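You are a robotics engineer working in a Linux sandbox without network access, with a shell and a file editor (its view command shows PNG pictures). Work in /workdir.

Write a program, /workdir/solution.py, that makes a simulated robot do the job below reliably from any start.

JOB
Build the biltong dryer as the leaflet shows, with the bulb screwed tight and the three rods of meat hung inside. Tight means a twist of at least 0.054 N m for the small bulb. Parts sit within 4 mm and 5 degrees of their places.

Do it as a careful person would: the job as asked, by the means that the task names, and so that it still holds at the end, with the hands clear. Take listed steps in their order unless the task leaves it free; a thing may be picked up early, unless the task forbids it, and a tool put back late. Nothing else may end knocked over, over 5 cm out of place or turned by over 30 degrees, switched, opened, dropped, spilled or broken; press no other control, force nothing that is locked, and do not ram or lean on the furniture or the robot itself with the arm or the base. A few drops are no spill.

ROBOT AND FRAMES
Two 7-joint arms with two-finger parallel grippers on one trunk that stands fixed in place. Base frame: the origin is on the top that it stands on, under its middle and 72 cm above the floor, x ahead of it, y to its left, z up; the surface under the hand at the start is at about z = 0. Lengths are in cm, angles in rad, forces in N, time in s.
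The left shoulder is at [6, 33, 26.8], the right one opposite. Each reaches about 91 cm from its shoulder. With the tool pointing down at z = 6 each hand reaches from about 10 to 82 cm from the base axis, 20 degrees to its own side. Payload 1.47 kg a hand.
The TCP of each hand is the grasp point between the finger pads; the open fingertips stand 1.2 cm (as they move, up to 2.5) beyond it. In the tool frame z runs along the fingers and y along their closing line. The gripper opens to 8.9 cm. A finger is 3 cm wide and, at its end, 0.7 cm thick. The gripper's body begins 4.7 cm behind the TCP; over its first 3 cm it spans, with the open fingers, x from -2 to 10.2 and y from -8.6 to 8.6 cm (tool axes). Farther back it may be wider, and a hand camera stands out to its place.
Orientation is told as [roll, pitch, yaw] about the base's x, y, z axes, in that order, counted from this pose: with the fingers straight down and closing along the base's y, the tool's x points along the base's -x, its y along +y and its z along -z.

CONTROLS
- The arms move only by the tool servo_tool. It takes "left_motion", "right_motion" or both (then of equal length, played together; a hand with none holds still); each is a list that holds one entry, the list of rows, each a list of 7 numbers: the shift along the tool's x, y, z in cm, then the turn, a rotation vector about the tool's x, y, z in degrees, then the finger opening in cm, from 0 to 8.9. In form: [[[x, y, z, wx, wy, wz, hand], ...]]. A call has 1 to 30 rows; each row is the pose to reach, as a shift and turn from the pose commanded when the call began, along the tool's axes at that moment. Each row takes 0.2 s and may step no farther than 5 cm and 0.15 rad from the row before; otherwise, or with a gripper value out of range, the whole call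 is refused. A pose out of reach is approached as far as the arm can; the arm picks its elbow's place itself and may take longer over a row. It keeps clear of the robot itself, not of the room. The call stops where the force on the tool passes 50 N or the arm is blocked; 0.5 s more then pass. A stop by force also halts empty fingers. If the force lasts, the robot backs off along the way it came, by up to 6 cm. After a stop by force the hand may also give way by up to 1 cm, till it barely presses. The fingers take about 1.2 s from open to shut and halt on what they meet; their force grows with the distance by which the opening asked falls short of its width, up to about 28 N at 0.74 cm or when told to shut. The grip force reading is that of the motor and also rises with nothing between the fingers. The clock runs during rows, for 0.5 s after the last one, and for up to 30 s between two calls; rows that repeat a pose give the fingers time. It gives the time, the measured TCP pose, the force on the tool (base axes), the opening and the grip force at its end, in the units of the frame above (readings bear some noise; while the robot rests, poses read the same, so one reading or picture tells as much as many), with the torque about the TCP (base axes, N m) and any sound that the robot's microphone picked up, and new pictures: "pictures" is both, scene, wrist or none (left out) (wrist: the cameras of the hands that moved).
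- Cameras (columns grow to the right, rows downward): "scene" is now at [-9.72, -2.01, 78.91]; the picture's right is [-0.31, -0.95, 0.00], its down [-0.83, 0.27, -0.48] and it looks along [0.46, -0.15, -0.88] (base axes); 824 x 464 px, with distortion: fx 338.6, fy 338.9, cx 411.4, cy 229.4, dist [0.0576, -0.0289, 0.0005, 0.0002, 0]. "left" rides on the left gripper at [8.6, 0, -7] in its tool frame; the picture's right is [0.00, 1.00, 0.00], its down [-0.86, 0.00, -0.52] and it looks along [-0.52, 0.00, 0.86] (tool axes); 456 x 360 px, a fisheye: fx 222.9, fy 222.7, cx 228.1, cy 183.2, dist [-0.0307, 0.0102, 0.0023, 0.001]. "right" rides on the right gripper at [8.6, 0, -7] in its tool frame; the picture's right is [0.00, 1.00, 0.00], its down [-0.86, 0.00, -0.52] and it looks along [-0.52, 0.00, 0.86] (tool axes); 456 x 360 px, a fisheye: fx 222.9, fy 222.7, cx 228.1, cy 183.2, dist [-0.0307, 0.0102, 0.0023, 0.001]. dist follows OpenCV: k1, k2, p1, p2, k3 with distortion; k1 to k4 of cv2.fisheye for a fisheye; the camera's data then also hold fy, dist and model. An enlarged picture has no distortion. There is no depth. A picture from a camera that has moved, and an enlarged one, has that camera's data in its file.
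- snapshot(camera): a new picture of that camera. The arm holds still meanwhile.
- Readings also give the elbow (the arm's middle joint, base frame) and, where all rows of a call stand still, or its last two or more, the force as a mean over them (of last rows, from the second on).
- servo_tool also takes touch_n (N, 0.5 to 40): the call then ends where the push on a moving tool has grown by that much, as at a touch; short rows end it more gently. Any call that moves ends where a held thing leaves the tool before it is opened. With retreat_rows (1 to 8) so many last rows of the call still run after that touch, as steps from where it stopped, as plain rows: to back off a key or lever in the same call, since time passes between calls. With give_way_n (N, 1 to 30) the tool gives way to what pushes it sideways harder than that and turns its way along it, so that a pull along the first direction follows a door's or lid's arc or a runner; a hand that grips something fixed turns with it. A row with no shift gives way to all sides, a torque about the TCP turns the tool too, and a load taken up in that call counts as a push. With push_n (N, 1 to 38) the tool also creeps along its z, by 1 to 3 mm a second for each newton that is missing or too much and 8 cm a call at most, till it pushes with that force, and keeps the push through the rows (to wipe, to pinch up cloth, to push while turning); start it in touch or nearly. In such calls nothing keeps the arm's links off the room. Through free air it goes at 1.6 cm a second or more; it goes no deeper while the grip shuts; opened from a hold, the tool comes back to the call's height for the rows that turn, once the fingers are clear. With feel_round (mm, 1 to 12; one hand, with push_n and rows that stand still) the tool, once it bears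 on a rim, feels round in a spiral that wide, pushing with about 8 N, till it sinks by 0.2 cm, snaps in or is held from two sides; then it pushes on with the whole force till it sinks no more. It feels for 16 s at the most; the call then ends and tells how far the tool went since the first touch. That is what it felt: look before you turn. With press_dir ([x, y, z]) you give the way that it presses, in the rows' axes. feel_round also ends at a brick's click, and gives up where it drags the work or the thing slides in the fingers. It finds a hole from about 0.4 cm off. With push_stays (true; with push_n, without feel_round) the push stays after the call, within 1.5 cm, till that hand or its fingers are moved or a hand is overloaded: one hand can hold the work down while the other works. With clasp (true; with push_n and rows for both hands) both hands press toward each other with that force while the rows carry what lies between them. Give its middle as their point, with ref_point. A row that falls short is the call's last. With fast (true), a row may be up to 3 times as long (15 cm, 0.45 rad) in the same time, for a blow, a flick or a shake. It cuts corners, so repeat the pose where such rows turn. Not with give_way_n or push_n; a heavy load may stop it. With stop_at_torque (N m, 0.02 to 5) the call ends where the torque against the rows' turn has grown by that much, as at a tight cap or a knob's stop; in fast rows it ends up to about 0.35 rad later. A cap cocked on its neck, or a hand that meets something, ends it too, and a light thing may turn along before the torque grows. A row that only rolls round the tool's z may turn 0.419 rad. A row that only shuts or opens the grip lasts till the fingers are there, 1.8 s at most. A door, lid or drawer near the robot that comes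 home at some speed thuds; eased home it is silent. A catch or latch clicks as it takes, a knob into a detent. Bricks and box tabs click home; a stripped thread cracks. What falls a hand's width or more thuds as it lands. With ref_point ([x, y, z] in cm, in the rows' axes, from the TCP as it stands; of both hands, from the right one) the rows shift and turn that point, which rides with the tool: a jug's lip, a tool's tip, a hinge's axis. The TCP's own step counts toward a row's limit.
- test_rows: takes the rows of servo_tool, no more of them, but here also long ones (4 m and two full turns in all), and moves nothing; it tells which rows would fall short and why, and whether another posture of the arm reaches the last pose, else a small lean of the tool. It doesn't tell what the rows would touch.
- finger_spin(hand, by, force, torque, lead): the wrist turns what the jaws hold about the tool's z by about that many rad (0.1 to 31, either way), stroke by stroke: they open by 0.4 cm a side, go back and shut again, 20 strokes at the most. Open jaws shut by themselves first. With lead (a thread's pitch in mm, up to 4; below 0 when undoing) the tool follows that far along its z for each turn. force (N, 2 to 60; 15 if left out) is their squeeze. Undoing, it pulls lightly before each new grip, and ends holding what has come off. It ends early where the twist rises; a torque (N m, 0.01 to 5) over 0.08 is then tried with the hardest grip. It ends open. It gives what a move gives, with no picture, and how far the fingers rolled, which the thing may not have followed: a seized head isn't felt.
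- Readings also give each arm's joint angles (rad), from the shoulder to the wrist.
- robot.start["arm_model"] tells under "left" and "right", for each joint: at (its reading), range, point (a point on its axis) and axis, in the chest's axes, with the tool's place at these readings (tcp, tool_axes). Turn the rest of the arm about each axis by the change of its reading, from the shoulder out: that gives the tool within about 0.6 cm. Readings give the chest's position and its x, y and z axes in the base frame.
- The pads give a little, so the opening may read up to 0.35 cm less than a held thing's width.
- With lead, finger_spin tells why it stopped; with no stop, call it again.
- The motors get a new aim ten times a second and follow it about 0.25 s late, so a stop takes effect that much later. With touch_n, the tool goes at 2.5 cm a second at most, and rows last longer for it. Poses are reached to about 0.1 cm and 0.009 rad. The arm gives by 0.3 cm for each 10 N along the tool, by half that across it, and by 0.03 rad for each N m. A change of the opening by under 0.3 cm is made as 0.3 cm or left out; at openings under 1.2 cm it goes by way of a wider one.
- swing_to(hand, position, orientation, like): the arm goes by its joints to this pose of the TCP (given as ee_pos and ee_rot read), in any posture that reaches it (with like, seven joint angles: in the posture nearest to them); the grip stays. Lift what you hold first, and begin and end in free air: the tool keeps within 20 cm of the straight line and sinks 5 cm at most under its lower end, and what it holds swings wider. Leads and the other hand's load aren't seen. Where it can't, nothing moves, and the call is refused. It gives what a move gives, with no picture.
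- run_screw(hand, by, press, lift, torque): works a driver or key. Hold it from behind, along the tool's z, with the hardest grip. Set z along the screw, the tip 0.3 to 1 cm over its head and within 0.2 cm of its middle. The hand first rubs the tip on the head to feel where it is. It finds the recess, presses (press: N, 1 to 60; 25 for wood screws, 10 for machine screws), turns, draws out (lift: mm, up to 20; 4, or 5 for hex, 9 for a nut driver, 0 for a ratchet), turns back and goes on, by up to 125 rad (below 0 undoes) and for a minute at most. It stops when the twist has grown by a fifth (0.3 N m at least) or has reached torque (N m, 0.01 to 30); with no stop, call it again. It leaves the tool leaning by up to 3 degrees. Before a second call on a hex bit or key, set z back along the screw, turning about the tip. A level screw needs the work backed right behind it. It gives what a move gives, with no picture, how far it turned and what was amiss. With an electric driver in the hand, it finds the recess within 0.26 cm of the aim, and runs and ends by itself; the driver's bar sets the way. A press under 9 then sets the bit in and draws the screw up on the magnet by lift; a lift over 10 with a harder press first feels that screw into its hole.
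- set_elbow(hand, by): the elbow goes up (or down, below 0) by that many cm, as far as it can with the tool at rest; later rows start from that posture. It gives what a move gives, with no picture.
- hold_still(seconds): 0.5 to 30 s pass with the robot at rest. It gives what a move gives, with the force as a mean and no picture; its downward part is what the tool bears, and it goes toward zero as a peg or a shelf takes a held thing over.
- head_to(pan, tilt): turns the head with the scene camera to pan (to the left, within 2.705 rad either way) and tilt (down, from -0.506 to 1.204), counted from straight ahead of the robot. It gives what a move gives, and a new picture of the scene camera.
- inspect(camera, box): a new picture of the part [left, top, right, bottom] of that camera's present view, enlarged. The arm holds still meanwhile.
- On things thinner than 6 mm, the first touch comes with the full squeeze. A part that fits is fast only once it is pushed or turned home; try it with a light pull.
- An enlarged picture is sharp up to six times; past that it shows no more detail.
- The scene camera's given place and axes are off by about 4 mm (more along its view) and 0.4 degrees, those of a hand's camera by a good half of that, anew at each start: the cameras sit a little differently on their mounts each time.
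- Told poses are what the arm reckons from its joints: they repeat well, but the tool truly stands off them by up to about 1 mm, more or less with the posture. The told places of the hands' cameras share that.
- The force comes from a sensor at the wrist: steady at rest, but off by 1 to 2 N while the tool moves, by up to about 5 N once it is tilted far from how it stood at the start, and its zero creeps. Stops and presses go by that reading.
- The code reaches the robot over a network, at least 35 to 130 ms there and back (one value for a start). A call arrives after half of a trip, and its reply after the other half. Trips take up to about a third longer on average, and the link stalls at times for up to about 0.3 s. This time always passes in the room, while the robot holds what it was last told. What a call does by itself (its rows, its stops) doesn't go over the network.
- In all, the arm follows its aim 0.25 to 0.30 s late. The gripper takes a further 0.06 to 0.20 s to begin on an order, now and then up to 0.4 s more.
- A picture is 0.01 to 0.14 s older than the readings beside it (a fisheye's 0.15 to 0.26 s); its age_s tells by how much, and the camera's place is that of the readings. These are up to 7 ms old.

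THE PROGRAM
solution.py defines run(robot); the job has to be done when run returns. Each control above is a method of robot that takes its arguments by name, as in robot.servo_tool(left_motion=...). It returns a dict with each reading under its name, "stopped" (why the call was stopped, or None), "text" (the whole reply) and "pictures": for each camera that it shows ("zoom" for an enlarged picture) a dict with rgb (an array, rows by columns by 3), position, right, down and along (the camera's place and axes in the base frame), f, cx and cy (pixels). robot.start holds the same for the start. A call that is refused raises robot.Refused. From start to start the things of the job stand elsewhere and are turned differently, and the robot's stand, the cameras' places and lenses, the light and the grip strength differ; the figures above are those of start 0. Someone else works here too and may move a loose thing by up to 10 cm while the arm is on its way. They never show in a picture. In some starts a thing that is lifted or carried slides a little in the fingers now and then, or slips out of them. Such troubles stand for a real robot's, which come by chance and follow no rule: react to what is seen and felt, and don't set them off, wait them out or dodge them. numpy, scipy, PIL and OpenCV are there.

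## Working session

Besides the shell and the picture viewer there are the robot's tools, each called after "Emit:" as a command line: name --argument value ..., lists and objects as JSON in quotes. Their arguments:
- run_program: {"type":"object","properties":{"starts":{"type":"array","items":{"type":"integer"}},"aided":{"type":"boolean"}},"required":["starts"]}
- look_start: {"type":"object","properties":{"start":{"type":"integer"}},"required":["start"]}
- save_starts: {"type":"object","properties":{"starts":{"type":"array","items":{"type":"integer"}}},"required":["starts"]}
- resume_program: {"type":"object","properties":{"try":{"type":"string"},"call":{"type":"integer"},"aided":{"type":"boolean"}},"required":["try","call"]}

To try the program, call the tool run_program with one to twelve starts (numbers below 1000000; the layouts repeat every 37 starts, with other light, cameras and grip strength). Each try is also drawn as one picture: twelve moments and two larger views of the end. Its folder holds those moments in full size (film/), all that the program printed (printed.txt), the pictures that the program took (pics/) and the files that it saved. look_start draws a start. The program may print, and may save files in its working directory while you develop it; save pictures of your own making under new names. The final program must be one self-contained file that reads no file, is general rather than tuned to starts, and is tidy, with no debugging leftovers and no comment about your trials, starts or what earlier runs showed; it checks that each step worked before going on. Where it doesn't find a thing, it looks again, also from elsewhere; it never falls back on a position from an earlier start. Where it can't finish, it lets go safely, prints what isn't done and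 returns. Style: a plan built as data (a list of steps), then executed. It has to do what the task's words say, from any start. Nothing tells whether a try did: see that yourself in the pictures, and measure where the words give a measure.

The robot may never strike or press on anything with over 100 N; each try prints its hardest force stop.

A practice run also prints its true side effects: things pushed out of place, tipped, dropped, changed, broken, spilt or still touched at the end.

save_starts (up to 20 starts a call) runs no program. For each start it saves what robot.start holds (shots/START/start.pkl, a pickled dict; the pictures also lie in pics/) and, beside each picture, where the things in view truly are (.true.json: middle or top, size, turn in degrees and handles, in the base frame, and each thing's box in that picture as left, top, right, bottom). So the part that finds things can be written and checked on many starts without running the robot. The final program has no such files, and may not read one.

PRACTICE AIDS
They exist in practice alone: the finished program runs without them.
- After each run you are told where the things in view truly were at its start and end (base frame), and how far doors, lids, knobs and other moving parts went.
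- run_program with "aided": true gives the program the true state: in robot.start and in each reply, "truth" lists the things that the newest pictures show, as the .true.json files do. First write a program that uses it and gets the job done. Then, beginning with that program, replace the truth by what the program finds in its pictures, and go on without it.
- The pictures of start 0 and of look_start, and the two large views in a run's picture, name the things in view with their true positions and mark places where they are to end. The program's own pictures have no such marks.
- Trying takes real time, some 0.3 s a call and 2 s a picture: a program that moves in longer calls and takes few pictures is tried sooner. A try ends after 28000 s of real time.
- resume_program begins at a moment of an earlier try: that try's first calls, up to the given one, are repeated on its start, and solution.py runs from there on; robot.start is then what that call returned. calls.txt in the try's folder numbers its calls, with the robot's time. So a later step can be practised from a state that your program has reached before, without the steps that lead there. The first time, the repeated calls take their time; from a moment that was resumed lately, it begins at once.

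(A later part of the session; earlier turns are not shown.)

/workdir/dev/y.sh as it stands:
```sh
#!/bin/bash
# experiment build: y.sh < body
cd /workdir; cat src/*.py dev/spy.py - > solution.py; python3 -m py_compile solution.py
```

```bash
cd /workdir && cat src/60_build.py src/90_run.py
```

```text
# ---------------------------------------------------------------- building

HOVER = 8.0
TOUCH = 4.0
SURE, LIKELY = 0.45, 0.3
HELD = (0.5, 0.04, 0.5, 0.01, 0.1, 0.01)
ATTEMPTS = 6
NUDGES = ((0, 0), (0, 0), (0, 0.15), (0, -0.15), (0.1, 0), (-0.1, 0), (0, 0.3), (0, -0.3), (0.2, 0), (-0.2, 0))


@dataclass
class Move:
    """grip is the tool's pose in the thing's axes; likeness is how the thing is to be turned in its place."""
    step: Step
    thing: Thing
    hand: Hand
    grip: np.ndarray
    likeness: np.ndarray = None
    origin: np.ndarray = None

    @property
    def hold(self):
        return HOLDS[self.thing.kind]

    @property
    def taking(self):
        return self.thing.pose @ self.grip

    def bulk(self):
        """Points of the hand and its load, in the tool's axes."""
        return np.vstack([gripper_skin(self.hold.width), apply(inverse(self.grip), self.thing.shape.skin)])


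class Builder(Bench):
    def __init__(self, robot):
        super().__init__(robot)
        self.carried = None

    def guides(self, step):
        return [thing for thing in self.base.riders if thing.kind is step.guide]

    def goal(self, step):
        """The part's place, as the things that take it really stand."""
        guides = self.guides(step)
        if not guides:
            return self.base.pose @ step.place
        x, _, z = step.place[:3, 3]
        ends = np.array([apply(guide.pose @ inverse(guide.place), (x, guide.place[1, 3], guide.place[2, 3] + guide.shape.corners[:, 2].max()))
                         for guide in guides])
        span = (ends[0] - ends[-1]) * np.sign(guides[0].place[1, 3])
        yaw = math.atan2(-span[0], span[1]) if len(guides) > 1 else heading(self.base.pose)
        return shift(*ends.mean(axis=0)[:2], self.base.pose[2, 3] + z) @ turn(z=yaw)

    def options(self, step, thing, hand):
        """The hand's ways to take the thing and to put it in, the easiest and roomiest first."""
        hold, goal, obstacles = HOLDS[thing.kind], shift(z=step.short) @ self.goal(step), self.obstacles(hand, thing)
        known = {}

        def cost(pose, opening):
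            key = (opening, *pose.round(2).ravel())
            if key not in known:
                known[key] = hand.strain(pose)
                over = [moved for back in (1, 3, 5, HOVER) for moved in (pose @ shift(z=-back), shift(z=back) @ pose)]
                for poses, weight in (([pose], 0.7), (over, 1.5)):
                    if known[key] < math.inf:
                        gap = clearance(gripper_skin(opening), poses, obstacles, 1.5)
                        known[key] += weight * (1.5 - gap) ** 2 if gap > -0.1 else math.inf
            return known[key]

        rated = []
        for own_cost, grip in hold.grips:
            taking = thing.pose @ grip
            if cost(taking, hold.opening) < math.inf:
                ends = [(goal @ likeness @ grip, likeness) for likeness in thing.kind.likenesses()]
                costs = [(cost(end, hold.release) + 0.05 * abs(hand.polar(end)[3] - hand.polar(taking)[3]), likeness)
                         for end, likeness in ends]
                placing_cost, likeness = min(costs, key=lambda entry: entry[0])
                rated.append((own_cost + cost(taking, hold.opening) + placing_cost, Move(step, thing, hand, grip, likeness)))
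        return [move for rating, move in sorted(rated, key=lambda entry: entry[0]) if rating < math.inf]

    def above(self, move, height):
        """The tool's pose that holds the part so high over its place."""
        return shift(z=height) @ self.goal(move.step) @ move.likeness @ move.grip

    def height(self, move):
        return (move.hand.pose @ inverse(move.grip))[2, 3] - self.goal(move.step)[2, 3]

    def choose(self, step, thing):
        """A move that the arm can make from beginning to end, and the way to its beginning."""
        for hand in sorted(self.hands, key=lambda hand: hand.outward * (self.base.pose[1, 3] - thing.pose[1, 3])):
            self.park(self.other(hand))
            for move in self.options(step, thing, hand)[:40]:
                going = next(self.routes(hand, move.taking, self.above(move, step.entry + 1.2), move.bulk(),
                                         self.obstacles(hand, thing)), None)
                coming = going and self.way_to(hand, move.taking @ shift(z=-HOVER), gripper_skin(move.hold.opening),
                                               self.obstacles(hand), beyond=[move.taking, *going, self.above(move, 0)])
                if coming:
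                    return move, coming
                print('   option refused', hand.side, bool(going), where(move.taking @ inverse(DOWN)))  #DBG
        raise GiveUp(f'neither hand can take the {thing.kind.name} to its place')

    def examine(self, thing, pictures, span, starts=()):
        """Fits the thing and its riders to close pictures, also from other starts. Returns the fit's support."""
        fits = []
        for start in (thing.pose, *starts):
            seen = thing.whole()
            seen.pose = start
            seen.doubt(thing.kind.doubt)
            fits.append((locate(seen, pictures, (span, span, 0, 0, 0, 0), self.scenery(*thing.group)), seen.pose))
        share, pose = max(fits, key=lambda fit: fit[0])
        print('   examine', thing.kind.name, ' '.join('%.2f' % f[0] for f in fits), where(thing.pose), '->', where(pose), pictures[-1].number)  #DBG
        if share > LIKELY:
            thing.move_to(pose)
        return share

    def close_up(self, camera, *things):
        return self.take(camera, np.vstack([shifted for thing in things for shifted in (thing.corners - 1.0, thing.corners + 1.0)]))

    def find_again(self, thing):
        """Looks for a thing that is not where it was: first round about, then all over."""
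        x, y = thing.pose[:2, 3]
        hand = min(self.hands, key=lambda hand: hand.outward * (self.base.pose[1, 3] - y))
        pictures = [self.take(hand.camera), self.take(self.scene)]
        self.park(self.other(hand))
        for bearing in np.array([0, 2, -2, 1, -1, 3, -3, 4]) * PI / 4:
            view = viewing_pose((x, y, 0), bearing, 1.2, 41)
            if len(pictures) < 5 and hand.strain(view) < math.inf and self.visit(hand, view):
                pictures.append(self.take(hand.camera))
        self.park(hand)
        pictures.append(self.take(self.scene))
        if not (self.seek(thing, pictures, ((x - 15, x + 15), (y - 15, y + 15)))
                or self.seek(thing, self.tour(FIRST_VIEWS + MORE_VIEWS)[1])):
            raise GiveUp(f'the {thing.kind.name} is nowhere to be seen')

    def close_in(self, move, sure):
        """Goes from over the thing down to it, looking on the way. Returns whether it stayed there and nothing was met."""
        hand, thing = move.hand, move.thing
        own, scene = self.close_up(hand.camera, thing), self.close_up(self.scene, thing.holder or thing)
        scene.slack = Estimate(np.eye(4), SLACK)
        if thing.holder:
            share = min(self.examine(thing.holder, [self.take(hand.camera), scene], 1.0), self.examine(thing, [own], 0.3))
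        else:
            x, y, _ = apply(thing.pose, (0, 0, thing.shape.corners[:, 2].max()))
            share = self.examine(thing, [scene, own], 1.0, [shift(x, y, z) @ turn(z=heading(thing.pose)) for z in (0, MAT)])
        if share < sure or not hand.line(move.taking @ shift(z=-4.5), 0.5, touch_n=TOUCH):
            return False
        near = self.close_up(hand.camera, thing)
        self.examine(thing, [own, near], 0.3)
        print('   near %.2f' % support(thing, [near], self.scenery(thing))[0])  #DBG
        return support(thing, [near], self.scenery(thing))[0] > LIKELY and hand.line(move.taking, 0.5, touch_n=TOUCH)

    def pick_up(self, step, thing):
        sure = LIKELY if thing.lost else SURE
        if thing.lost:
            self.find_again(thing.holder or thing)
        move, coming = self.choose(step, thing)
        hand, hold = move.hand, move.hold
        print('  take', hand.side, where(move.taking @ inverse(DOWN)), 'put', where(self.above(move, 0) @ inverse(DOWN)))  #DBG
        hand.opening, thing.lost = hold.opening, True
        if not hand.follow(coming):
            raise Mishap('the hand was stopped on its way')
        if self.close_in(move, sure):
            hand.grip(0.0)
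            say(hand, '   gripped')  #DBG
            if -0.25 < hand.width - hold.width < 0.35 and self.examine(copy.copy(thing), [self.close_up(hand.camera, thing)], 0.5) > LIKELY:
                move.origin, thing.lost, self.carried = thing.pose, False, move
                return move
            hand.grip(hold.opening)
        say(hand, '   failed')  #DBG
        hand.line(hand.aim @ shift(z=-5))
        raise Mishap(f'the {thing.kind.name} was not where it had been')

    def carry(self, move, poses, **options):
        """Moves the hand with its load. Returns whether nothing stopped it."""
        hand, thing = move.hand, move.thing
        free = hand.follow(poses, **options)
        if not free: say(hand, '   stop')  #DBG
        thing.pose = hand.pose @ inverse(move.grip)
        if hand.width < max(0.4 * move.hold.width, move.hold.width - 0.5):
            print('SLIP', thing.kind.name, where(thing.pose), hand.reply['text'][-400:])  #DBG
            thing.ride(None)
            thing.pose, thing.lost, self.carried = upright(shift(z=-thing.pose[2, 3]) @ thing.pose), True, None
            raise Mishap(f'the {thing.kind.name} slipped from the fingers')
        return free

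    def bring(self, move, height, nudge=(0, 0), step=1.0):
        goal = shift(*self.base.pose[:2, :2] @ nudge) @ self.above(move, height)
        return self.carry(move, straight(move.hand.aim, goal, step), touch_n=TOUCH)

    def watch(self, hand, *things):
        """Close pictures of the things from all three cameras."""
        pictures = [self.close_up(camera, *things) for camera in (hand.camera, self.other(hand).camera, self.scene)]
        for picture in pictures:
            picture.slack = Estimate(np.eye(4), SLACK)
        return pictures

    def follow_base(self, pictures):
        """Fits the dryer, as far as it is built, to the pictures. Returns whether it is still about where it was."""
        rest = self.scenery(*self.base.group)
        for spans in ((0.6, 0.6, 0, 0, 0, 0), (2.5, 2.5, 0, 0, 0, 0.2)):
            dryer = self.base.whole()
            share = locate(dryer, pictures, spans, rest, 2)
            print('   base %.2f' % share, where(dryer.pose))  #DBG
            if share > SURE + 0.1:
                break
        if share > SURE:
            self.base.move_to(dryer.pose)
        return share > SURE

    def sight(self, move):
        """Measures where the base stands, how the guides lean, and how the part sits in the fingers."""
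        hand, thing, guides = move.hand, move.thing, self.guides(move.step)
        pictures = self.watch(hand, thing, *(guides or [self.base]))
        if not self.follow_base(pictures):
            self.base.lost = True
            raise Mishap('the base was not where it had been')
        for spans in ((1.0, 0, 1.6, 0, 0.2, 0), (2.5, 0, 2.5, 0, 0.5, 0)):
            held = Body(Shape(), hand.pose, HELD)
            held.shape.include(thing.shape, inverse(move.grip))
            share = locate(held, pictures, spans, self.scenery(thing))
            if share > SURE:
                break
        if share < LIKELY:
            raise Mishap(f'the {thing.kind.name} sits wrongly in the fingers')
        for guide in guides:
            guide.doubt(SEATED)
        self.base.doubt((0.05, 0.05, 0.02, 0.001, 0.001, 0.003))
        adjust([held, self.base, *guides], pictures, self.scenery(thing, self.base, *guides))
        print('   sight', where(self.base.pose), 'held %.2f' % share, difference(hand.pose, held.pose), ['%.2f' % support(held, [p], self.scenery(thing))[0] for p in pictures], [where(g.pose) for g in guides], pictures[0].number)  #DBG
        thing.pose = held.pose @ inverse(move.grip)
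        move.grip = inverse(thing.pose) @ hand.pose
        if not thing.kind.turns:
            move.likeness = turn(z=heading(thing.pose) - heading(self.goal(move.step)))

    def carry_to(self, move, goal, **options):
        way = self.way_to(move.hand, goal, move.bulk(), self.obstacles(move.hand, move.thing))
        return bool(way) and self.carry(move, way, **options)

    def put_in(self, move):
        step, hand = move.step, move.hand
        if not self.carry_to(move, self.above(move, step.entry + 1.2)):
            raise Mishap('the way to the dryer was blocked')
        move.thing.ride(None)
        self.sight(move)
        if step.entry > step.mouth + 2:
            self.bring(move, step.entry + 0.5)
            self.bring(move, step.mouth + 1.2)
            self.sight(move)
        for nudge in NUDGES:
            self.bring(move, step.mouth + 0.5, nudge)
            self.bring(move, -0.3, nudge, 0.25)
            print('   lowered to %.2f' % self.height(move), nudge)  #DBG
            if self.height(move) < step.play:
                return
            self.carry(move, straight(hand.aim, shift(z=max(1.0, step.mouth + 1.0 - self.height(move))) @ hand.aim, 1.0))
            self.sight(move)
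        raise Mishap(f'the {move.thing.kind.name} does not go in')

    def screw(self, move):
        hand = move.hand
        hand.grip(move.hold.release)
        self.carried = None
        move.grip = pinch((0, 0, 3.0), move.hold.width, heading(move.grip @ inverse(DOWN)))
        hand.line(self.above(move, self.height(move)))
        for _ in range(6):
            hand.read(self.robot.finger_spin(hand=hand.side, by=25, torque=move.step.twist, lead=2.8))
            hand.aim = hand.pose
            print('   spin', hand.reply['stopped'], hand.reply['fingers rolled'], '%.2f' % self.height(move))  #DBG
            if 'torque asked for' in (hand.reply['stopped'] or '') and hand.reply['fingers rolled'] < 0.3:
                return
        self.let_go(move)
        raise GiveUp('the bulb does not get tight')

    def let_go(self, move):
        hand = move.hand
        hand.grip(move.hold.release)
        self.carried = None
        hand.line(hand.aim @ shift(z=-4), 1.0)
        hand.line(shift(z=5) @ hand.aim)

    def put_back(self):
        """Sets what a hand still holds down where it came from, or failing that on what lies under it."""
        move = self.carried
        if not self.carry_to(move, move.origin @ move.grip, touch_n=TOUCH):
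            self.carry(move, straight(move.hand.aim, shift(z=-move.thing.corners[:, 2].min()) @ move.hand.aim, 0.5), touch_n=TOUCH)
        self.let_go(move)

    def check(self, move):
        """Looks whether the part sits in its place, and if so counts it as built in."""
        thing, step = move.thing, move.step
        pictures = self.watch(move.hand, thing)
        self.follow_base(pictures)
        goal = self.goal(step) @ move.likeness
        released, thing.pose = thing.pose, goal
        share = self.examine(thing, pictures, 0.5, [released])
        error = difference(goal, thing.pose)
        print('   placed', error)  #DBG
        if share < LIKELY or np.linalg.norm(error[:3]) > 0.38 or np.linalg.norm(error[3:5]) > 0.08:
            thing.lost = share < LIKELY
            raise (GiveUp if step.twist else Mishap)(f'the {thing.kind.name} does not sit in its place')
        thing.place = step.place @ move.likeness
        thing.ride(self.base)

    def perform(self, step):
        for _ in range(ATTEMPTS):
            thing = next((thing for thing in self.all(step.kind) if thing.place is None), None)
            if not thing:
                raise GiveUp(f'the {step.kind.name} is nowhere to be seen')
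            try:
                if self.carried:
                    self.put_back()
                if self.base.lost:
                    self.find_again(self.base)
                    self.base.lost = False
                move = self.pick_up(step, thing)
                self.put_in(move)
                if step.twist:
                    self.screw(move)
                self.let_go(move)
                self.check(move)
                return
            except Mishap as mishap:
                print(f'{step.name}: {mishap}')
        raise GiveUp('too many attempts have failed')

    def stand_back(self):
        """Empties the hands and takes them out of the way."""
        for action in [self.put_back] * bool(self.carried) + [functools.partial(self.park, hand) for hand in self.hands]:
            try:
                action()
            except (GiveUp, Mishap, self.robot.Refused) as trouble:
                print(trouble)


def run(robot):
    builder, steps = Builder(robot), list(PLAN)
    try:
        builder.survey()
        while steps:
            builder.perform(steps[0])
            steps.pop(0)
        print('The dryer is built.')
    except (GiveUp, robot.Refused) as reason:
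        print(f'Stopped because {reason}. Not done: {"; ".join(step.name for step in steps)}.')
    builder.stand_back()
```

```bash
cd /workdir; ls dev; cat dev/z.sh; cat dev/spy.py; ls runs | tail -15
```

```text
basic.py
body.py
eng.py
fake.py
grid_body.py
hand0.py
io_.py
kit0.py
mont.py
probe_data.py
rect.py
rectv.py
refine.py
spy.py
src_018
st.py
t1.py
t10.py
t11.py
t12.py
t13.py
t14.py
t2.py
t3.py
t4.py
t5.py
t6.py
t7.py
t8.py
t9.py
where.py
x.sh
y.sh
z.sh
#!/bin/bash
# step build: z.sh FIRST LAST [run folder to resume from]
cd /workdir; python3 -c "import sys;print(open('dev/body.py').read()%($1,$2,'$3'))" | dev/y.sh
if [ -n "$3" ]; then python3 -c "import pickle;print('resume at call',pickle.load(open('runs/$3/state_%02d.pkl'%$1,'rb'))['calls'])"; fi


import pickle as _pickle
_LOG = []
_take = Camera.take
def _spy_take(self, points=None, screens=()):
    p = _take(self, points, screens)
    _LOG.append(dict(camera=self.name, data={k: v for k, v in p.data.items()}, tag=_TAG[0], mount=self.mount.pose.copy(),
                     screens=[(a,b.corners) for a,b in screens], hands={h.side: (h.pose.copy(), h.width) for h in _HANDS}))
    with open('shot_%03d.pkl' % len(_LOG), 'wb') as f: _pickle.dump(_LOG[-1], f)
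    p.number = len(_LOG)
    return p
Camera.take = _spy_take
_HANDS = []; _TAG = ['']
_init = Hand.__init__
def _spy_init(self, *a):
    _init(self, *a); _HANDS[:] = [h for h in _HANDS if h.side != self.side] + [self]
Hand.__init__ = _spy_init
np.set_printoptions(precision=3, suppress=True, linewidth=200)
def say(h, tag=''):
    r = h.reply; s = h.side
    print(tag, r['time_s'], r[s + '_ee_pos'], 'F', r[s + '_contact_force'], 'T', r[s + '_ft_torque'], 'w', h.width, (r['stopped'] or '')[-70:],
          [k for k in r if 'reach' in k] or '')
def where(p): return '(%.2f %.2f %.2f y%.1f t%.1f)' % (*p[:3, 3], math.degrees(heading(p)), math.degrees(tilt(p)))

_out = open('log.txt', 'w')
_print = print
def print(*a, **k):
    _print(*a, **k, file=_out); _out.flush()
    if not str(a[0]).startswith((' ', '==', 'calib')): _print(*a, **k)
019_start3
020_start18
020_start6
021_start10
021_start11
021_start12
021_start13
021_start14
021_start3
021_start4
021_start5
021_start6
021_start7
021_start8
021_start9
```

```bash
cd /workdir && cat dev/body.py dev/y.sh dev/st.py dev/fake.py dev/t9.py; cat dev/eng.py; ls runs/021_start6 | head -30; cat runs/021_start6/printed.txt | cut -c1-300; nproc; free -g
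```

```text
FIRST, LAST, STATE = %s, %s, %r
class _Counter:
    def __init__(s, robot): s._r = robot; s.n = 0; s.start = robot.start; s.Refused = robot.Refused
    def __getattr__(s, k):
        f = getattr(s._r, k)
        def g(**kw):
            s.n += 1; return f(**kw)
        return g
def _dump(b, name):
    import sys
    ids = {id(t): k for k, t in enumerate(b.things)}
    st = dict(things=[(t.kind.name, t.pose, t.place, ids.get(id(t.holder))) for t in b.things], room=[s.corners for s in b.room], calls=b.robot.n, start=b.robot.start, told=b.scene.told,
              mounts=[c.mount.pose for c in (b.scene, b.hands[0].camera, b.hands[1].camera)], hands=[(h.aim, h.opening, h.reply) for h in b.hands])
    _pickle.dump(st, open(name, 'wb'))
def _load(robot, name):
    st = _pickle.load(open(name, 'rb')); robot.start = st['start']; robot.n = st['calls']; b = Builder(robot)
    kinds = {k.name: k for k in (BASE, BULB, GUARD, DISH, BOARD, PANE, ROD, LID, FAN, LEAFLET, RACK, STAND)}
    for n, pose, place, _ in st['things']:
        t = Thing(kinds[n], pose); t.riders = []; t.place = place; b.things.append(t)
    for t, (_, _, _, h) in zip(b.things, st['things']):
        if h is not None: t.ride(b.things[h])
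    b.base = b.all(BASE)[0]; b.room = [Solid(c) for c in st['room']]
    for c, m in zip((b.scene, b.hands[0].camera, b.hands[1].camera), st['mounts']): c.mount.pose = m; c.mount.doubt(FIXED)
    for h, (aim, op, rep) in zip(b.hands, st['hands']): h.aim, h.opening = aim, op; h.read(rep)
    b.scene.told = st.get('told', b.scene.told)
    return b
def run(robot):
    import time
    robot = _Counter(robot)
    if STATE: b = _load(robot, '/workdir/runs/' + STATE + '/state_%%02d.pkl' %% FIRST)
    else:
        b = Builder(robot); b.survey()
        for t in b.things: print(' ',t.kind.name, where(t.pose))
    for k in range(FIRST, LAST):
        _dump(b, 'state_%%02d.pkl' %% k); print('== step', k, PLAN[k].name, 'calls', robot.n, 'cpu %%.0f' %% time.process_time()); _TAG[0] = str(k)
        try: b.perform(PLAN[k])
        except GiveUp as e: print('GIVE UP', k, e); b.stand_back(); return
    _dump(b, 'state_%%02d.pkl' %% LAST); print('== end calls', robot.n)
    if LAST == len(PLAN): b.stand_back()
#!/bin/bash
# experiment build: y.sh < body
cd /workdir; cat src/*.py dev/spy.py - > solution.py; python3 -m py_compile solution.py
exec(open('/workdir/dev/eng.py').read())
KINDS={k.name: k for k in (BASE, BULB, GUARD, DISH, BOARD, PANE, ROD, LID, FAN, LEAFLET, RACK, STAND)}
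def state(run,k):
    st=pickle.load(open(f'/workdir/runs/{run}/state_{k:02d}.pkl','rb')); things=[]
    for n,pose,place,_ in st['things']:
        t=Thing(KINDS[n],pose); t.riders=[]; t.place=place; things.append(t)
    for t,(_,_,_,h) in zip(things,st['things']):
        if h is not None: t.ride(things[h])
    return things
def shot(run,k): return pickle.load(open(f'/workdir/runs/{run}/shot_{k:03d}.pkl','rb'))
exec(open('/workdir/dev/st.py').read())
class Fake:
    Refused=RuntimeError
    def test_rows(s,**k): return {'text':'every row is in reach'}
def builder(run,k):
    st=pickle.load(open(f'/workdir/runs/{run}/state_{k:02d}.pkl','rb')); r=Fake(); r.start=st['start']; b=Builder(r)
    b.things=state(run,k); b.base=b.all(BASE)[0]; b.room=[Solid(c) for c in st['room']]
    for c, m in zip((b.scene, b.hands[0].camera, b.hands[1].camera), st['mounts']): c.mount.pose = m; c.mount.doubt(FIXED)
    for h,(aim,op,rep) in zip(b.hands,st['hands']): h.aim,h.opening=aim,op; h.read(rep)
    def park(h):
        x,y=b.base.pose[:2,3]+(0,35*h.outward); ahead=6+math.sqrt(max(28**2-(y-h.shoulder[1])**2,18**2))
        h.aim=h.pose=tool_pose((ahead,y,36),math.atan2(-35*h.outward,x-ahead),-0.35); h.elbow=np.array([0,40*h.outward,55.])
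    b.park=park
    return b
exec(open('/workdir/dev/eng.py').read())
S=shots(sys.argv[1]); sel=[int(a) for a in sys.argv[3:]]
ims=[]
for k in sel:
    s=S[k-1]; im=s['data']['rgb'][...,::-1].copy()
    im=cv2.resize(im,None,fx=600/im.shape[1],fy=600/im.shape[1],interpolation=cv2.INTER_CUBIC)
    cv2.putText(im,'%d %s %s'%(k,s['camera'],s['tag']),(4,14),0,.45,(0,255,255)); ims.append(im)
sheet(ims,int(sys.argv[2]))
import sys,glob,json
sys.path.insert(0,'/workdir/dev')
from io_ import load
for f in sorted(glob.glob('/workdir/src/*.py')): exec(compile(open(f).read(),f,'exec'))
np.set_printoptions(precision=3,suppress=True,linewidth=160)
def overlay(bodies,pic,sc=2,scenery=()):
    im=cv2.resize(pic.rgb.astype(np.uint8)[...,::-1],None,fx=sc,fy=sc,interpolation=cv2.INTER_CUBIC)
    for t in traces(bodies,[pic],scenery):
        o,s,_=t.match(0.)
        for p,sp,oo,ss,n in zip(t.pixels,t.span,o,s,t.noise):
            col=(0,255,0) if abs(oo)<1.6*n and ss>.35 else (0,0,255)
            a,b=[tuple(int(v) for v in (((p+k*sp)+.5)*sc-.5)*16) for k in(-.25,.25)]
            cv2.line(im,a,b,col,1,cv2.LINE_AA,4)
    return im
def outline(im,pic,placed,sc,col=(0,255,255)):
    for pose,s in placed:
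        P=apply(pose,s.facets.reshape(-1,3))
        if (apply(inverse(pic.pose),P)[:,2]<.5).any(): continue
        px=((pic.project(P)+.5)*sc-.5)
        cv2.polylines(im,[cv2.convexHull(np.clip(px,-5000,5000).astype(np.int32))],True,col,1,cv2.LINE_AA)
    return im
def sheet(ims,cols,out='/workdir/pics/a.png'):
    h=max(i.shape[0] for i in ims);w=max(i.shape[1] for i in ims);rows=(len(ims)+cols-1)//cols
    M=np.zeros((rows*h,cols*w,3),np.uint8)
    for k,i in enumerate(ims): M[k//cols*h:k//cols*h+i.shape[0],k%cols*w:k%cols*w+i.shape[1]]=i
    cv2.imwrite(out,M)
import pickle
def shots(run):
    out=[]
    for f in sorted(glob.glob(f'/workdir/runs/{run}/shot_*.pkl')): out.append(pickle.load(open(f,'rb')))
    return out
def screens_of(s): return [(a,Solid(b)) for a,b in s['screens']] if 'screens' in s else [(p,so) for p,w in s['hands'].values() for so in gripper_solids(round(float(np.clip(w,0,OPEN)),1))]
def pic_of(s,mount=None,slack=None): return Picture(s['data'],mount or Estimate(s['mount']),slack,screens_of(s))
def rectify(p,frame,z,hx,hy,res=20,grid=2):
    xs=np.arange(hx,-hx,-1/res);ys=np.arange(hy,-hy,-1/res)
    G=np.stack(np.broadcast_arrays(xs[:,None],ys[None,:],z),-1)
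    px=p.project(apply(frame,G)).astype(np.float32)
    im=cv2.remap(p.rgb.astype(np.uint8)[...,::-1].copy(),px,None,cv2.INTER_CUBIC)
    for x in np.arange(-int(hx/grid)*grid,hx,grid):
        r=int((hx-x)*res);cv2.line(im,(0,r),(8,r),(0,255,255),1);cv2.putText(im,'%g'%x,(9,r+4),0,.35,(0,255,255))
        for y in np.arange(-int(hy/grid)*grid,hy,grid): cv2.circle(im,(int((hy-y)*res),r),1,(0,255,255),-1)
    for y in np.arange(-int(hy/grid)*grid,hy,grid):
        c=int((hy-y)*res);cv2.putText(im,'%g'%y,(c-8,10),0,.35,(0,255,255))
    return im
def truth(start):
    T={}
    for c in('scene','left','right'):
        for t in json.load(open(f'/workdir/shots/{start%37}/pics/000_{c}.true.json'))['things']: T[t['name'],tuple(t['centre'])]=t
    return list(T.values())
def true_poses(start,name):
    return [shift(t['centre'][0],t['centre'][1],t['centre'][2]-t['size'][2]/2)@turn(z=math.radians(t['yaw']+(180 if 'board' in name else 90))) for t in sorted(truth(start),key=lambda t:t['centre']) if name in t['name']]
def where(p): return '(%.2f %.2f %.2f y%.1f t%.1f)' % (*p[:3, 3], math.degrees(heading(p)), math.degrees(tilt(p)))
calls.txt
film
film.png
log.txt
pics
printed.txt
shot_001.pkl
shot_002.pkl
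shot_003.pkl
shot_004.pkl
shot_005.pkl
shot_006.pkl
shot_007.pkl
shot_008.pkl
shot_009.pkl
shot_010.pkl
shot_011.pkl
shot_012.pkl
shot_013.pkl
shot_014.pkl
shot_015.pkl
shot_016.pkl
shot_017.pkl
shot_018.pkl
shot_019.pkl
shot_020.pkl
shot_021.pkl
shot_022.pkl
shot_023.pkl
shot_024.pkl
set the guard over the bulb: the guard was not where it had been
SLIP dish (26.82 9.42 12.65 y88.2 t0.1)  [-0.108, -0.592, -0.646, 2.068, -0.049, 1.768, 0.981]
right_elbow: [-7.11, -34.7, 53.5]
left joints allow a turn about the tool's z of: [3.142, -3.84]
chest position: [0.01, -0.02, 26.82]
chest axes: [[1.0, 0.0, 0.0], [0.0, 1.0, 0.0], [0.0, 0.0, 1.0]]
head pan, tilt: [-0.347, 1.136]
heard: thud
stopped in row 18 (left hand): the held thing left the tool; the commanded pose is now the measured one
set the left dish in its pocket: the dish slipped from the fingers
set the right dish in its pocket: the dish was not where it had been
set the right dish in its pocket: the dish was not where it had been
set the right dish in its pocket: the dish was not where it had been
set the right dish in its pocket: the dish was not where it had been
set the right dish in its pocket: the dish was not where it had been
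set the right dish in its pocket: the dish was not where it had been
GIVE UP 3 too many attempts have failed
2
               total        used        free      shared  buff/cache   available
Mem:               3           0           3           0           0           3
Swap:              0           0           0
```

```bash
cd /workdir && cut -c1-220 runs/021_start6/log.txt | tail -120
```

```text
   no reach: ['row 10, 11, 12 (row 10: joint 1, 2 at its end (1 is at the shoulder); short by 12.7 cm and 0.0 rad; another posture of the arm reaches the last pose
   option refused left True (-1.64 61.73 4.17 y-173.4 t19.5)
   no reach: ['row 11, 12 (row 11: joint 1, 2 at its end (1 is at the shoulder); short by 7.6 cm and 0.0 rad; another posture of the arm reaches the last pose)']
   no reach: ['row 11, 12 (row 11: joint 1, 2 at its end (1 is at the shoulder); short by 7.6 cm and 0.0 rad; another posture of the arm reaches the last pose)']
   option refused left True (-2.53 70.44 3.27 y-173.9 t5.7)
   no reach: ['row 11, 12 (row 11: joint 1, 2 at its end (1 is at the shoulder); short by 7.6 cm and 0.0 rad; another posture of the arm reaches the last pose)']
   no reach: ['row 11, 12 (row 11: joint 1, 2 at its end (1 is at the shoulder); short by 7.6 cm and 0.0 rad; another posture of the arm reaches the last pose)']
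   option refused left True (-2.53 70.44 3.27 y6.1 t5.7)
   no reach: ['row 11 (row 11: joint 1, 2 at its end (1 is at the shoulder); short by 1.8 cm and 0.0 rad; another posture of the arm reaches the last pose)']
   no reach: ['row 11 (row 11: joint 1, 2 at its end (1 is at the shoulder); short by 1.9 cm and 0.0 rad; another posture of the arm reaches the last pose)']
   option refused left True (-4.78 65.80 3.68 y-84.4 t19.2)
   no reach: ['row 9, 10, 11, 12, 26, 27, 28, 29 (row 9: joint 1, 2 at its end (1 is at the shoulder); short by 2.3 cm and 0.0 rad; another posture of the arm reac
   no reach: ['row 9, 10, 11, 12, 26, 27, 28, 29 (row 9: joint 1, 2 at its end (1 is at the shoulder); short by 2.3 cm and 0.0 rad; another posture of the arm reac
   option refused left True (-1.64 61.73 4.17 y6.6 t19.5)
  take left (-2.56 70.46 3.58 y5.6 t11.4) put (21.75 -25.27 4.74 y90.1 t14.9)
   examine dish 0.34 0.30 0.35 (-1.80 65.88 0.13 y-83.9 t5.7) -> (-2.24 66.96 0.68 y-84.4 t2.6) 135
   examine dish 0.33 (-2.24 66.96 0.68 y-84.4 t2.6) -> (-2.17 67.13 0.80 y-84.0 t5.0) 137
   near 0.28
   failed 704.5 [-1.79, 71.11, 9.04] F [0.3, -0.1, 0.9] T [0.0, 0.0, 0.0] w 2.59  
set the right dish in its pocket: the dish was not where it had been
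   cand dish 0.09 0.30 (-9.45 58.15 0.50 y90.0 t3.7)
   cand dish 0.08 0.36 (-12.64 64.41 0.42 y89.8 t14.7)
   cand dish 0.08 0.37 (-9.53 55.68 0.10 y94.1 t0.7)
   no reach: ['row 25, 26 (row 25: the arm is stretched; short by 1.7 cm and 0.105 rad; another posture of the arm reaches the last pose)']
   no reach: ['row 26, 27 (row 26: the arm is stretched; short by 1.4 cm and 0.105 rad; another posture of the arm reaches the last pose)']
   visit not possible left (27.47 -23.25 24.86 y105.5 t8.6)
   visit not possible right (35.27 -69.22 31.63 y-134.2 t2.9)
   visit not possible right (25.72 -73.47 32.12 y180.0 t11.5)
   cand dish 0.15 0.42 (-1.89 66.10 -0.02 y95.5 t5.3)
   cand dish 0.13 0.41 (19.45 74.47 0.28 y106.2 t8.8)
   cand dish 0.12 0.46 (16.76 68.22 0.58 y91.9 t4.0)
   no reach: ['row 10, 11 (row 10: joint 1, 2 at its end (1 is at the shoulder); short by 1.3 cm and 0.0 rad; another posture of the arm reaches the last pose)']
   no reach: ['row 11 (row 11: joint 1, 2 at its end (1 is at the shoulder); short by 1.8 cm and 0.0 rad; another posture of the arm reaches the last pose)']
   option refused left True (0.55 66.57 3.59 y-84.5 t5.3)
   no reach: ['row 10, 11 (row 10: joint 1, 2 at its end (1 is at the shoulder); short by 14.6 cm and 0.0 rad; another posture of the arm reaches the last pose)']
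   no reach: ['row 10, 11 (row 10: joint 1, 2 at its end (1 is at the shoulder); short by 6.6 cm and 0.0 rad; another posture of the arm reaches the last pose)']
   option refused left True (-1.72 61.94 3.71 y-174.5 t5.3)
   no reach: ['row 10, 11 (row 10: joint 1, 2 at its end (1 is at the shoulder); short by 14.6 cm and 0.0 rad; another posture of the arm reaches the last pose)']
   no reach: ['row 10, 11 (row 10: joint 1, 2 at its end (1 is at the shoulder); short by 14.6 cm and 0.0 rad; another posture of the arm reaches the last pose)']
   option refused left True (-1.72 61.94 3.71 y5.5 t5.3)
   no reach: ['row 10, 11, 12 (row 10: joint 1, 2 at its end (1 is at the shoulder); short by 1.4 cm and 0.0 rad; another posture of the arm reaches the last pose)
   no reach: ['row 10, 11, 12 (row 10: joint 1, 2 at its end (1 is at the shoulder); short by 1.4 cm and 0.0 rad; another posture of the arm reaches the last pose)
   option refused left True (-4.81 66.05 3.24 y-84.5 t5.3)
   no reach: ['row 10, 11, 12 (row 10: joint 1, 2 at its end (1 is at the shoulder); short by 16.8 cm and 0.0 rad; another posture of the arm reaches the last pose
   no reach: ['row 10, 11, 12 (row 10: joint 1, 2 at its end (1 is at the shoulder); short by 16.8 cm and 0.0 rad; another posture of the arm reaches the last pose
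   option refused left True (0.53 66.59 3.90 y-84.0 t11.7)
   no reach: ['row 27, 28 (row 27: the arm is stretched; short by 10.5 cm and 0.105 rad; another posture of the arm reaches the last pose)']
   no reach: ['row 27, 28 (row 27: the arm is stretched; short by 6.7 cm and 0.07 rad; another posture of the arm reaches the last pose)']
   option refused left True (0.53 66.59 3.90 y-85.0 t19.1)
   no reach: ['row 10, 11, 27, 28 (row 10: joint 1, 2 at its end (1 is at the shoulder); short by 7.5 cm and 0.0 rad; another posture of the arm reaches the last p
   no reach: ['row 10, 11, 27, 28 (row 10: joint 1, 2 at its end (1 is at the shoulder); short by 7.5 cm and 0.0 rad; another posture of the arm reaches the last p
   option refused left True (-1.74 61.96 4.02 y-175.0 t11.8)
   no reach: ['row 10, 11 (row 10: joint 1, 2 at its end (1 is at the shoulder); short by 7.5 cm and 0.0 rad; another posture of the arm reaches the last pose)']
   no reach: ['row 10, 11 (row 10: joint 1, 2 at its end (1 is at the shoulder); short by 7.5 cm and 0.0 rad; another posture of the arm reaches the last pose)']
   option refused left True (-1.74 61.96 4.02 y5.0 t11.8)
   no reach: ['row 9, 10, 11, 12 (row 9: joint 1, 2 at its end (1 is at the shoulder); short by 2.0 cm and 0.0 rad; another posture of the arm reaches the last pos
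   no reach: ['row 10, 11, 12 (row 10: joint 1, 2 at its end (1 is at the shoulder); short by 12.4 cm and 0.0 rad; another posture of the arm reaches the last pose
   option refused left True (-1.74 61.96 4.02 y-174.0 t18.9)
   no reach: ['row 10, 11, 12, 26, 27, 28 (row 10: joint 1, 2 at its end (1 is at the shoulder); short by 12.2 cm and 0.0 rad; another posture of the arm reaches t
   no reach: ['row 10, 11, 12, 26, 27, 28 (row 10: joint 1, 2 at its end (1 is at the shoulder); short by 8.7 cm and 0.0 rad; another posture of the arm reaches th
   option refused left True (-4.83 66.07 3.56 y-84.0 t11.7)
   no reach: ['row 11, 12 (row 11: joint 1, 2 at its end (1 is at the shoulder); short by 7.1 cm and 0.0 rad; another posture of the arm reaches the last pose)']
   no reach: ['row 11, 12 (row 11: joint 1, 2 at its end (1 is at the shoulder); short by 7.1 cm and 0.0 rad; another posture of the arm reaches the last pose)']
   option refused left True (-2.54 70.68 3.12 y-174.5 t5.3)
   no reach: ['row 11 (row 11: joint 1, 2 at its end (1 is at the shoulder); short by 1.1 cm and 0.0 rad; another posture of the arm reaches the last pose)']
   no reach: ['row 11 (row 11: joint 1, 2 at its end (1 is at the shoulder); short by 1.3 cm and 0.0 rad; another posture of the arm reaches the last pose)']
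   option refused left True (-4.83 66.07 3.56 y-85.0 t19.1)
   no reach: ['row 11, 12 (row 11: joint 1, 2 at its end (1 is at the shoulder); short by 7.1 cm and 0.0 rad; another posture of the arm reaches the last pose)']
   no reach: ['row 11, 12 (row 11: joint 1, 2 at its end (1 is at the shoulder); short by 7.1 cm and 0.0 rad; another posture of the arm reaches the last pose)']
   option refused left True (-2.54 70.68 3.12 y5.5 t5.3)
   no reach: ['row 9, 10, 11, 12, 26, 27, 28, 29 (row 9: joint 1, 2 at its end (1 is at the shoulder); short by 2.0 cm and 0.0 rad; another posture of the arm reac
   no reach: ['row 9, 10, 11, 12, 26, 27, 28, 29 (row 9: joint 1, 2 at its end (1 is at the shoulder); short by 2.0 cm and 0.0 rad; another posture of the arm reac
   option refused left True (-1.74 61.96 4.02 y6.0 t18.9)
  take left (-2.56 70.70 3.44 y5.0 t11.8) put (21.75 -25.27 4.74 y90.1 t14.9)
   examine dish 0.29 0.29 0.37 (-1.89 66.10 -0.02 y-84.5 t5.3) -> (-2.19 66.82 0.76 y-84.8 t2.0) 165
   examine dish 0.38 (-2.19 66.82 0.76 y-84.8 t2.0) -> (-2.22 66.83 0.71 y-84.9 t2.4) 167
   near 0.37
   gripped 852.3 [-2.47, 71.27, 4.58] F [-0.4, 0.6, 0.4] T [-0.08, -0.08, 0.04] w 0.0  
   failed 853.8 [-2.47, 71.27, 4.57] F [-0.5, 0.6, 0.5] T [-0.07, -0.1, 0.04] w 2.59  
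set the right dish in its pocket: the dish was not where it had been
   cand dish 0.11 0.39 (-9.22 57.23 0.29 y91.3 t9.4)
   cand dish 0.08 0.29 (-15.97 71.54 0.60 y91.7 t2.7)
   cand dish 0.08 0.31 (-12.74 64.70 0.32 y91.8 t12.9)
   no reach: ['row 25, 26 (row 25: the arm is stretched; short by 1.7 cm and 0.105 rad; another posture of the arm reaches the last pose)']
   no reach: ['row 26, 27, 29, 30 (row 26: the arm is stretched; short by 1.4 cm and 0.105 rad; another posture of the arm reaches the last pose)']
   visit not possible left (27.47 -23.25 24.86 y105.5 t8.6)
   visit not possible right (35.27 -69.22 31.63 y-134.2 t2.9)
   visit not possible right (25.72 -73.47 32.12 y180.0 t11.5)
   cand dish 0.15 0.42 (-1.65 65.74 0.04 y96.4 t4.0)
   cand dish 0.12 0.44 (19.84 74.05 0.58 y107.0 t2.4)
   cand dish 0.12 0.43 (6.94 75.12 0.94 y91.1 t16.5)
   no reach: ['row 10, 11 (row 10: joint 1, 2 at its end (1 is at the shoulder); short by 12.4 cm and 0.0 rad; another posture of the arm reaches the last pose)']
   no reach: ['row 10, 11, 12 (row 10: joint 1, 2 at its end (1 is at the shoulder); short by 4.6 cm and 0.0 rad; another posture of the arm reaches the last pose)
   option refused left True (0.81 65.95 3.66 y-83.6 t4.0)
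   no reach: ['row 10, 11 (row 10: joint 1, 2 at its end (1 is at the shoulder); short by 8.0 cm and 0.0 rad; another posture of the arm reaches the last pose)']
   no reach: ['row 10, 11, 12 (row 10: joint 1, 2 at its end (1 is at the shoulder); short by 4.5 cm and 0.0 rad; another posture of the arm reaches the last pose)
   option refused left True (-4.54 65.35 3.30 y-83.6 t4.0)
   no reach: ['row 11, 12 (row 11: joint 1, 2 at its end (1 is at the shoulder); short by 10.7 cm and 0.0 rad; another posture of the arm reaches the last pose)']
   no reach: ['row 11, 12 (row 11: joint 1, 2 at its end (1 is at the shoulder); short by 10.7 cm and 0.0 rad; another posture of the arm reaches the last pose)']
   option refused left True (-2.36 70.02 3.56 y-173.6 t4.0)
   no reach: ['row 11, 12 (row 11: joint 1, 2 at its end (1 is at the shoulder); short by 10.7 cm and 0.0 rad; another posture of the arm reaches the last pose)']
   no reach: ['row 11, 12 (row 11: joint 1, 2 at its end (1 is at the shoulder); short by 10.7 cm and 0.0 rad; another posture of the arm reaches the last pose)']
   option refused left True (-2.36 70.02 3.56 y6.4 t4.0)
   no reach: ['row 9, 10, 11, 12 (row 9: joint 1, 2 at its end (1 is at the shoulder); short by 2.2 cm and 0.0 rad; another posture of the arm reaches the last pos
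   no reach: ['row 9, 10, 11, 12 (row 9: joint 1, 2 at its end (1 is at the shoulder); short by 2.2 cm and 0.0 rad; another posture of the arm reaches the last pos
   option refused left True (-1.37 61.28 3.40 y-173.6 t4.0)
   no reach: ['row 27, 28 (row 27: the arm is stretched; short by 13.4 cm and 0.122 rad; another posture of the arm reaches the last pose)']
   no reach: ['row 27, 28 (row 27: the arm is stretched; short by 13.4 cm and 0.122 rad; another posture of the arm reaches the last pose)']
   option refused left True (0.79 65.94 3.97 y-84.1 t14.3)
   no reach: ['row 9, 10, 11 (row 9: joint 1, 2 at its end (1 is at the shoulder); short by 2.2 cm and 0.0 rad; another posture of the arm reaches the last pose)']
   no reach: ['row 9, 10, 11 (row 9: joint 1, 2 at its end (1 is at the shoulder); short by 2.2 cm and 0.0 rad; another posture of the arm reaches the last pose)']
   option refused left True (-1.37 61.28 3.40 y6.4 t4.0)
   no reach: ['row 9, 10, 11 (row 9: joint 1, 2 at its end (1 is at the shoulder); short by 4.3 cm and 0.0 rad; another posture of the arm reaches the last pose)']
   no reach: ['row 9, 10, 11, 12 (row 9: joint 1, 2 at its end (1 is at the shoulder); short by 0.8 cm and 0.0 rad; another posture of the arm reaches the last pos
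   option refused left True (0.79 65.94 3.97 y-83.1 t16.4)
  take left (-2.38 70.02 3.88 y6.6 t11.1) put (21.75 -25.27 4.74 y90.1 t14.9)
   examine dish 0.25 0.19 0.26 (-1.65 65.74 0.04 y-83.6 t4.0) -> (-1.51 65.68 0.70 y-82.8 t1.9) 195
   failed 989.5 [-0.89, 70.03, 11.66] F [0.3, 0.5, 0.7] T [-0.06, 0.03, 0.03] w 2.65  
set the right dish in its pocket: the dish was not where it had been
GIVE UP 3 too many attempts have failed
```

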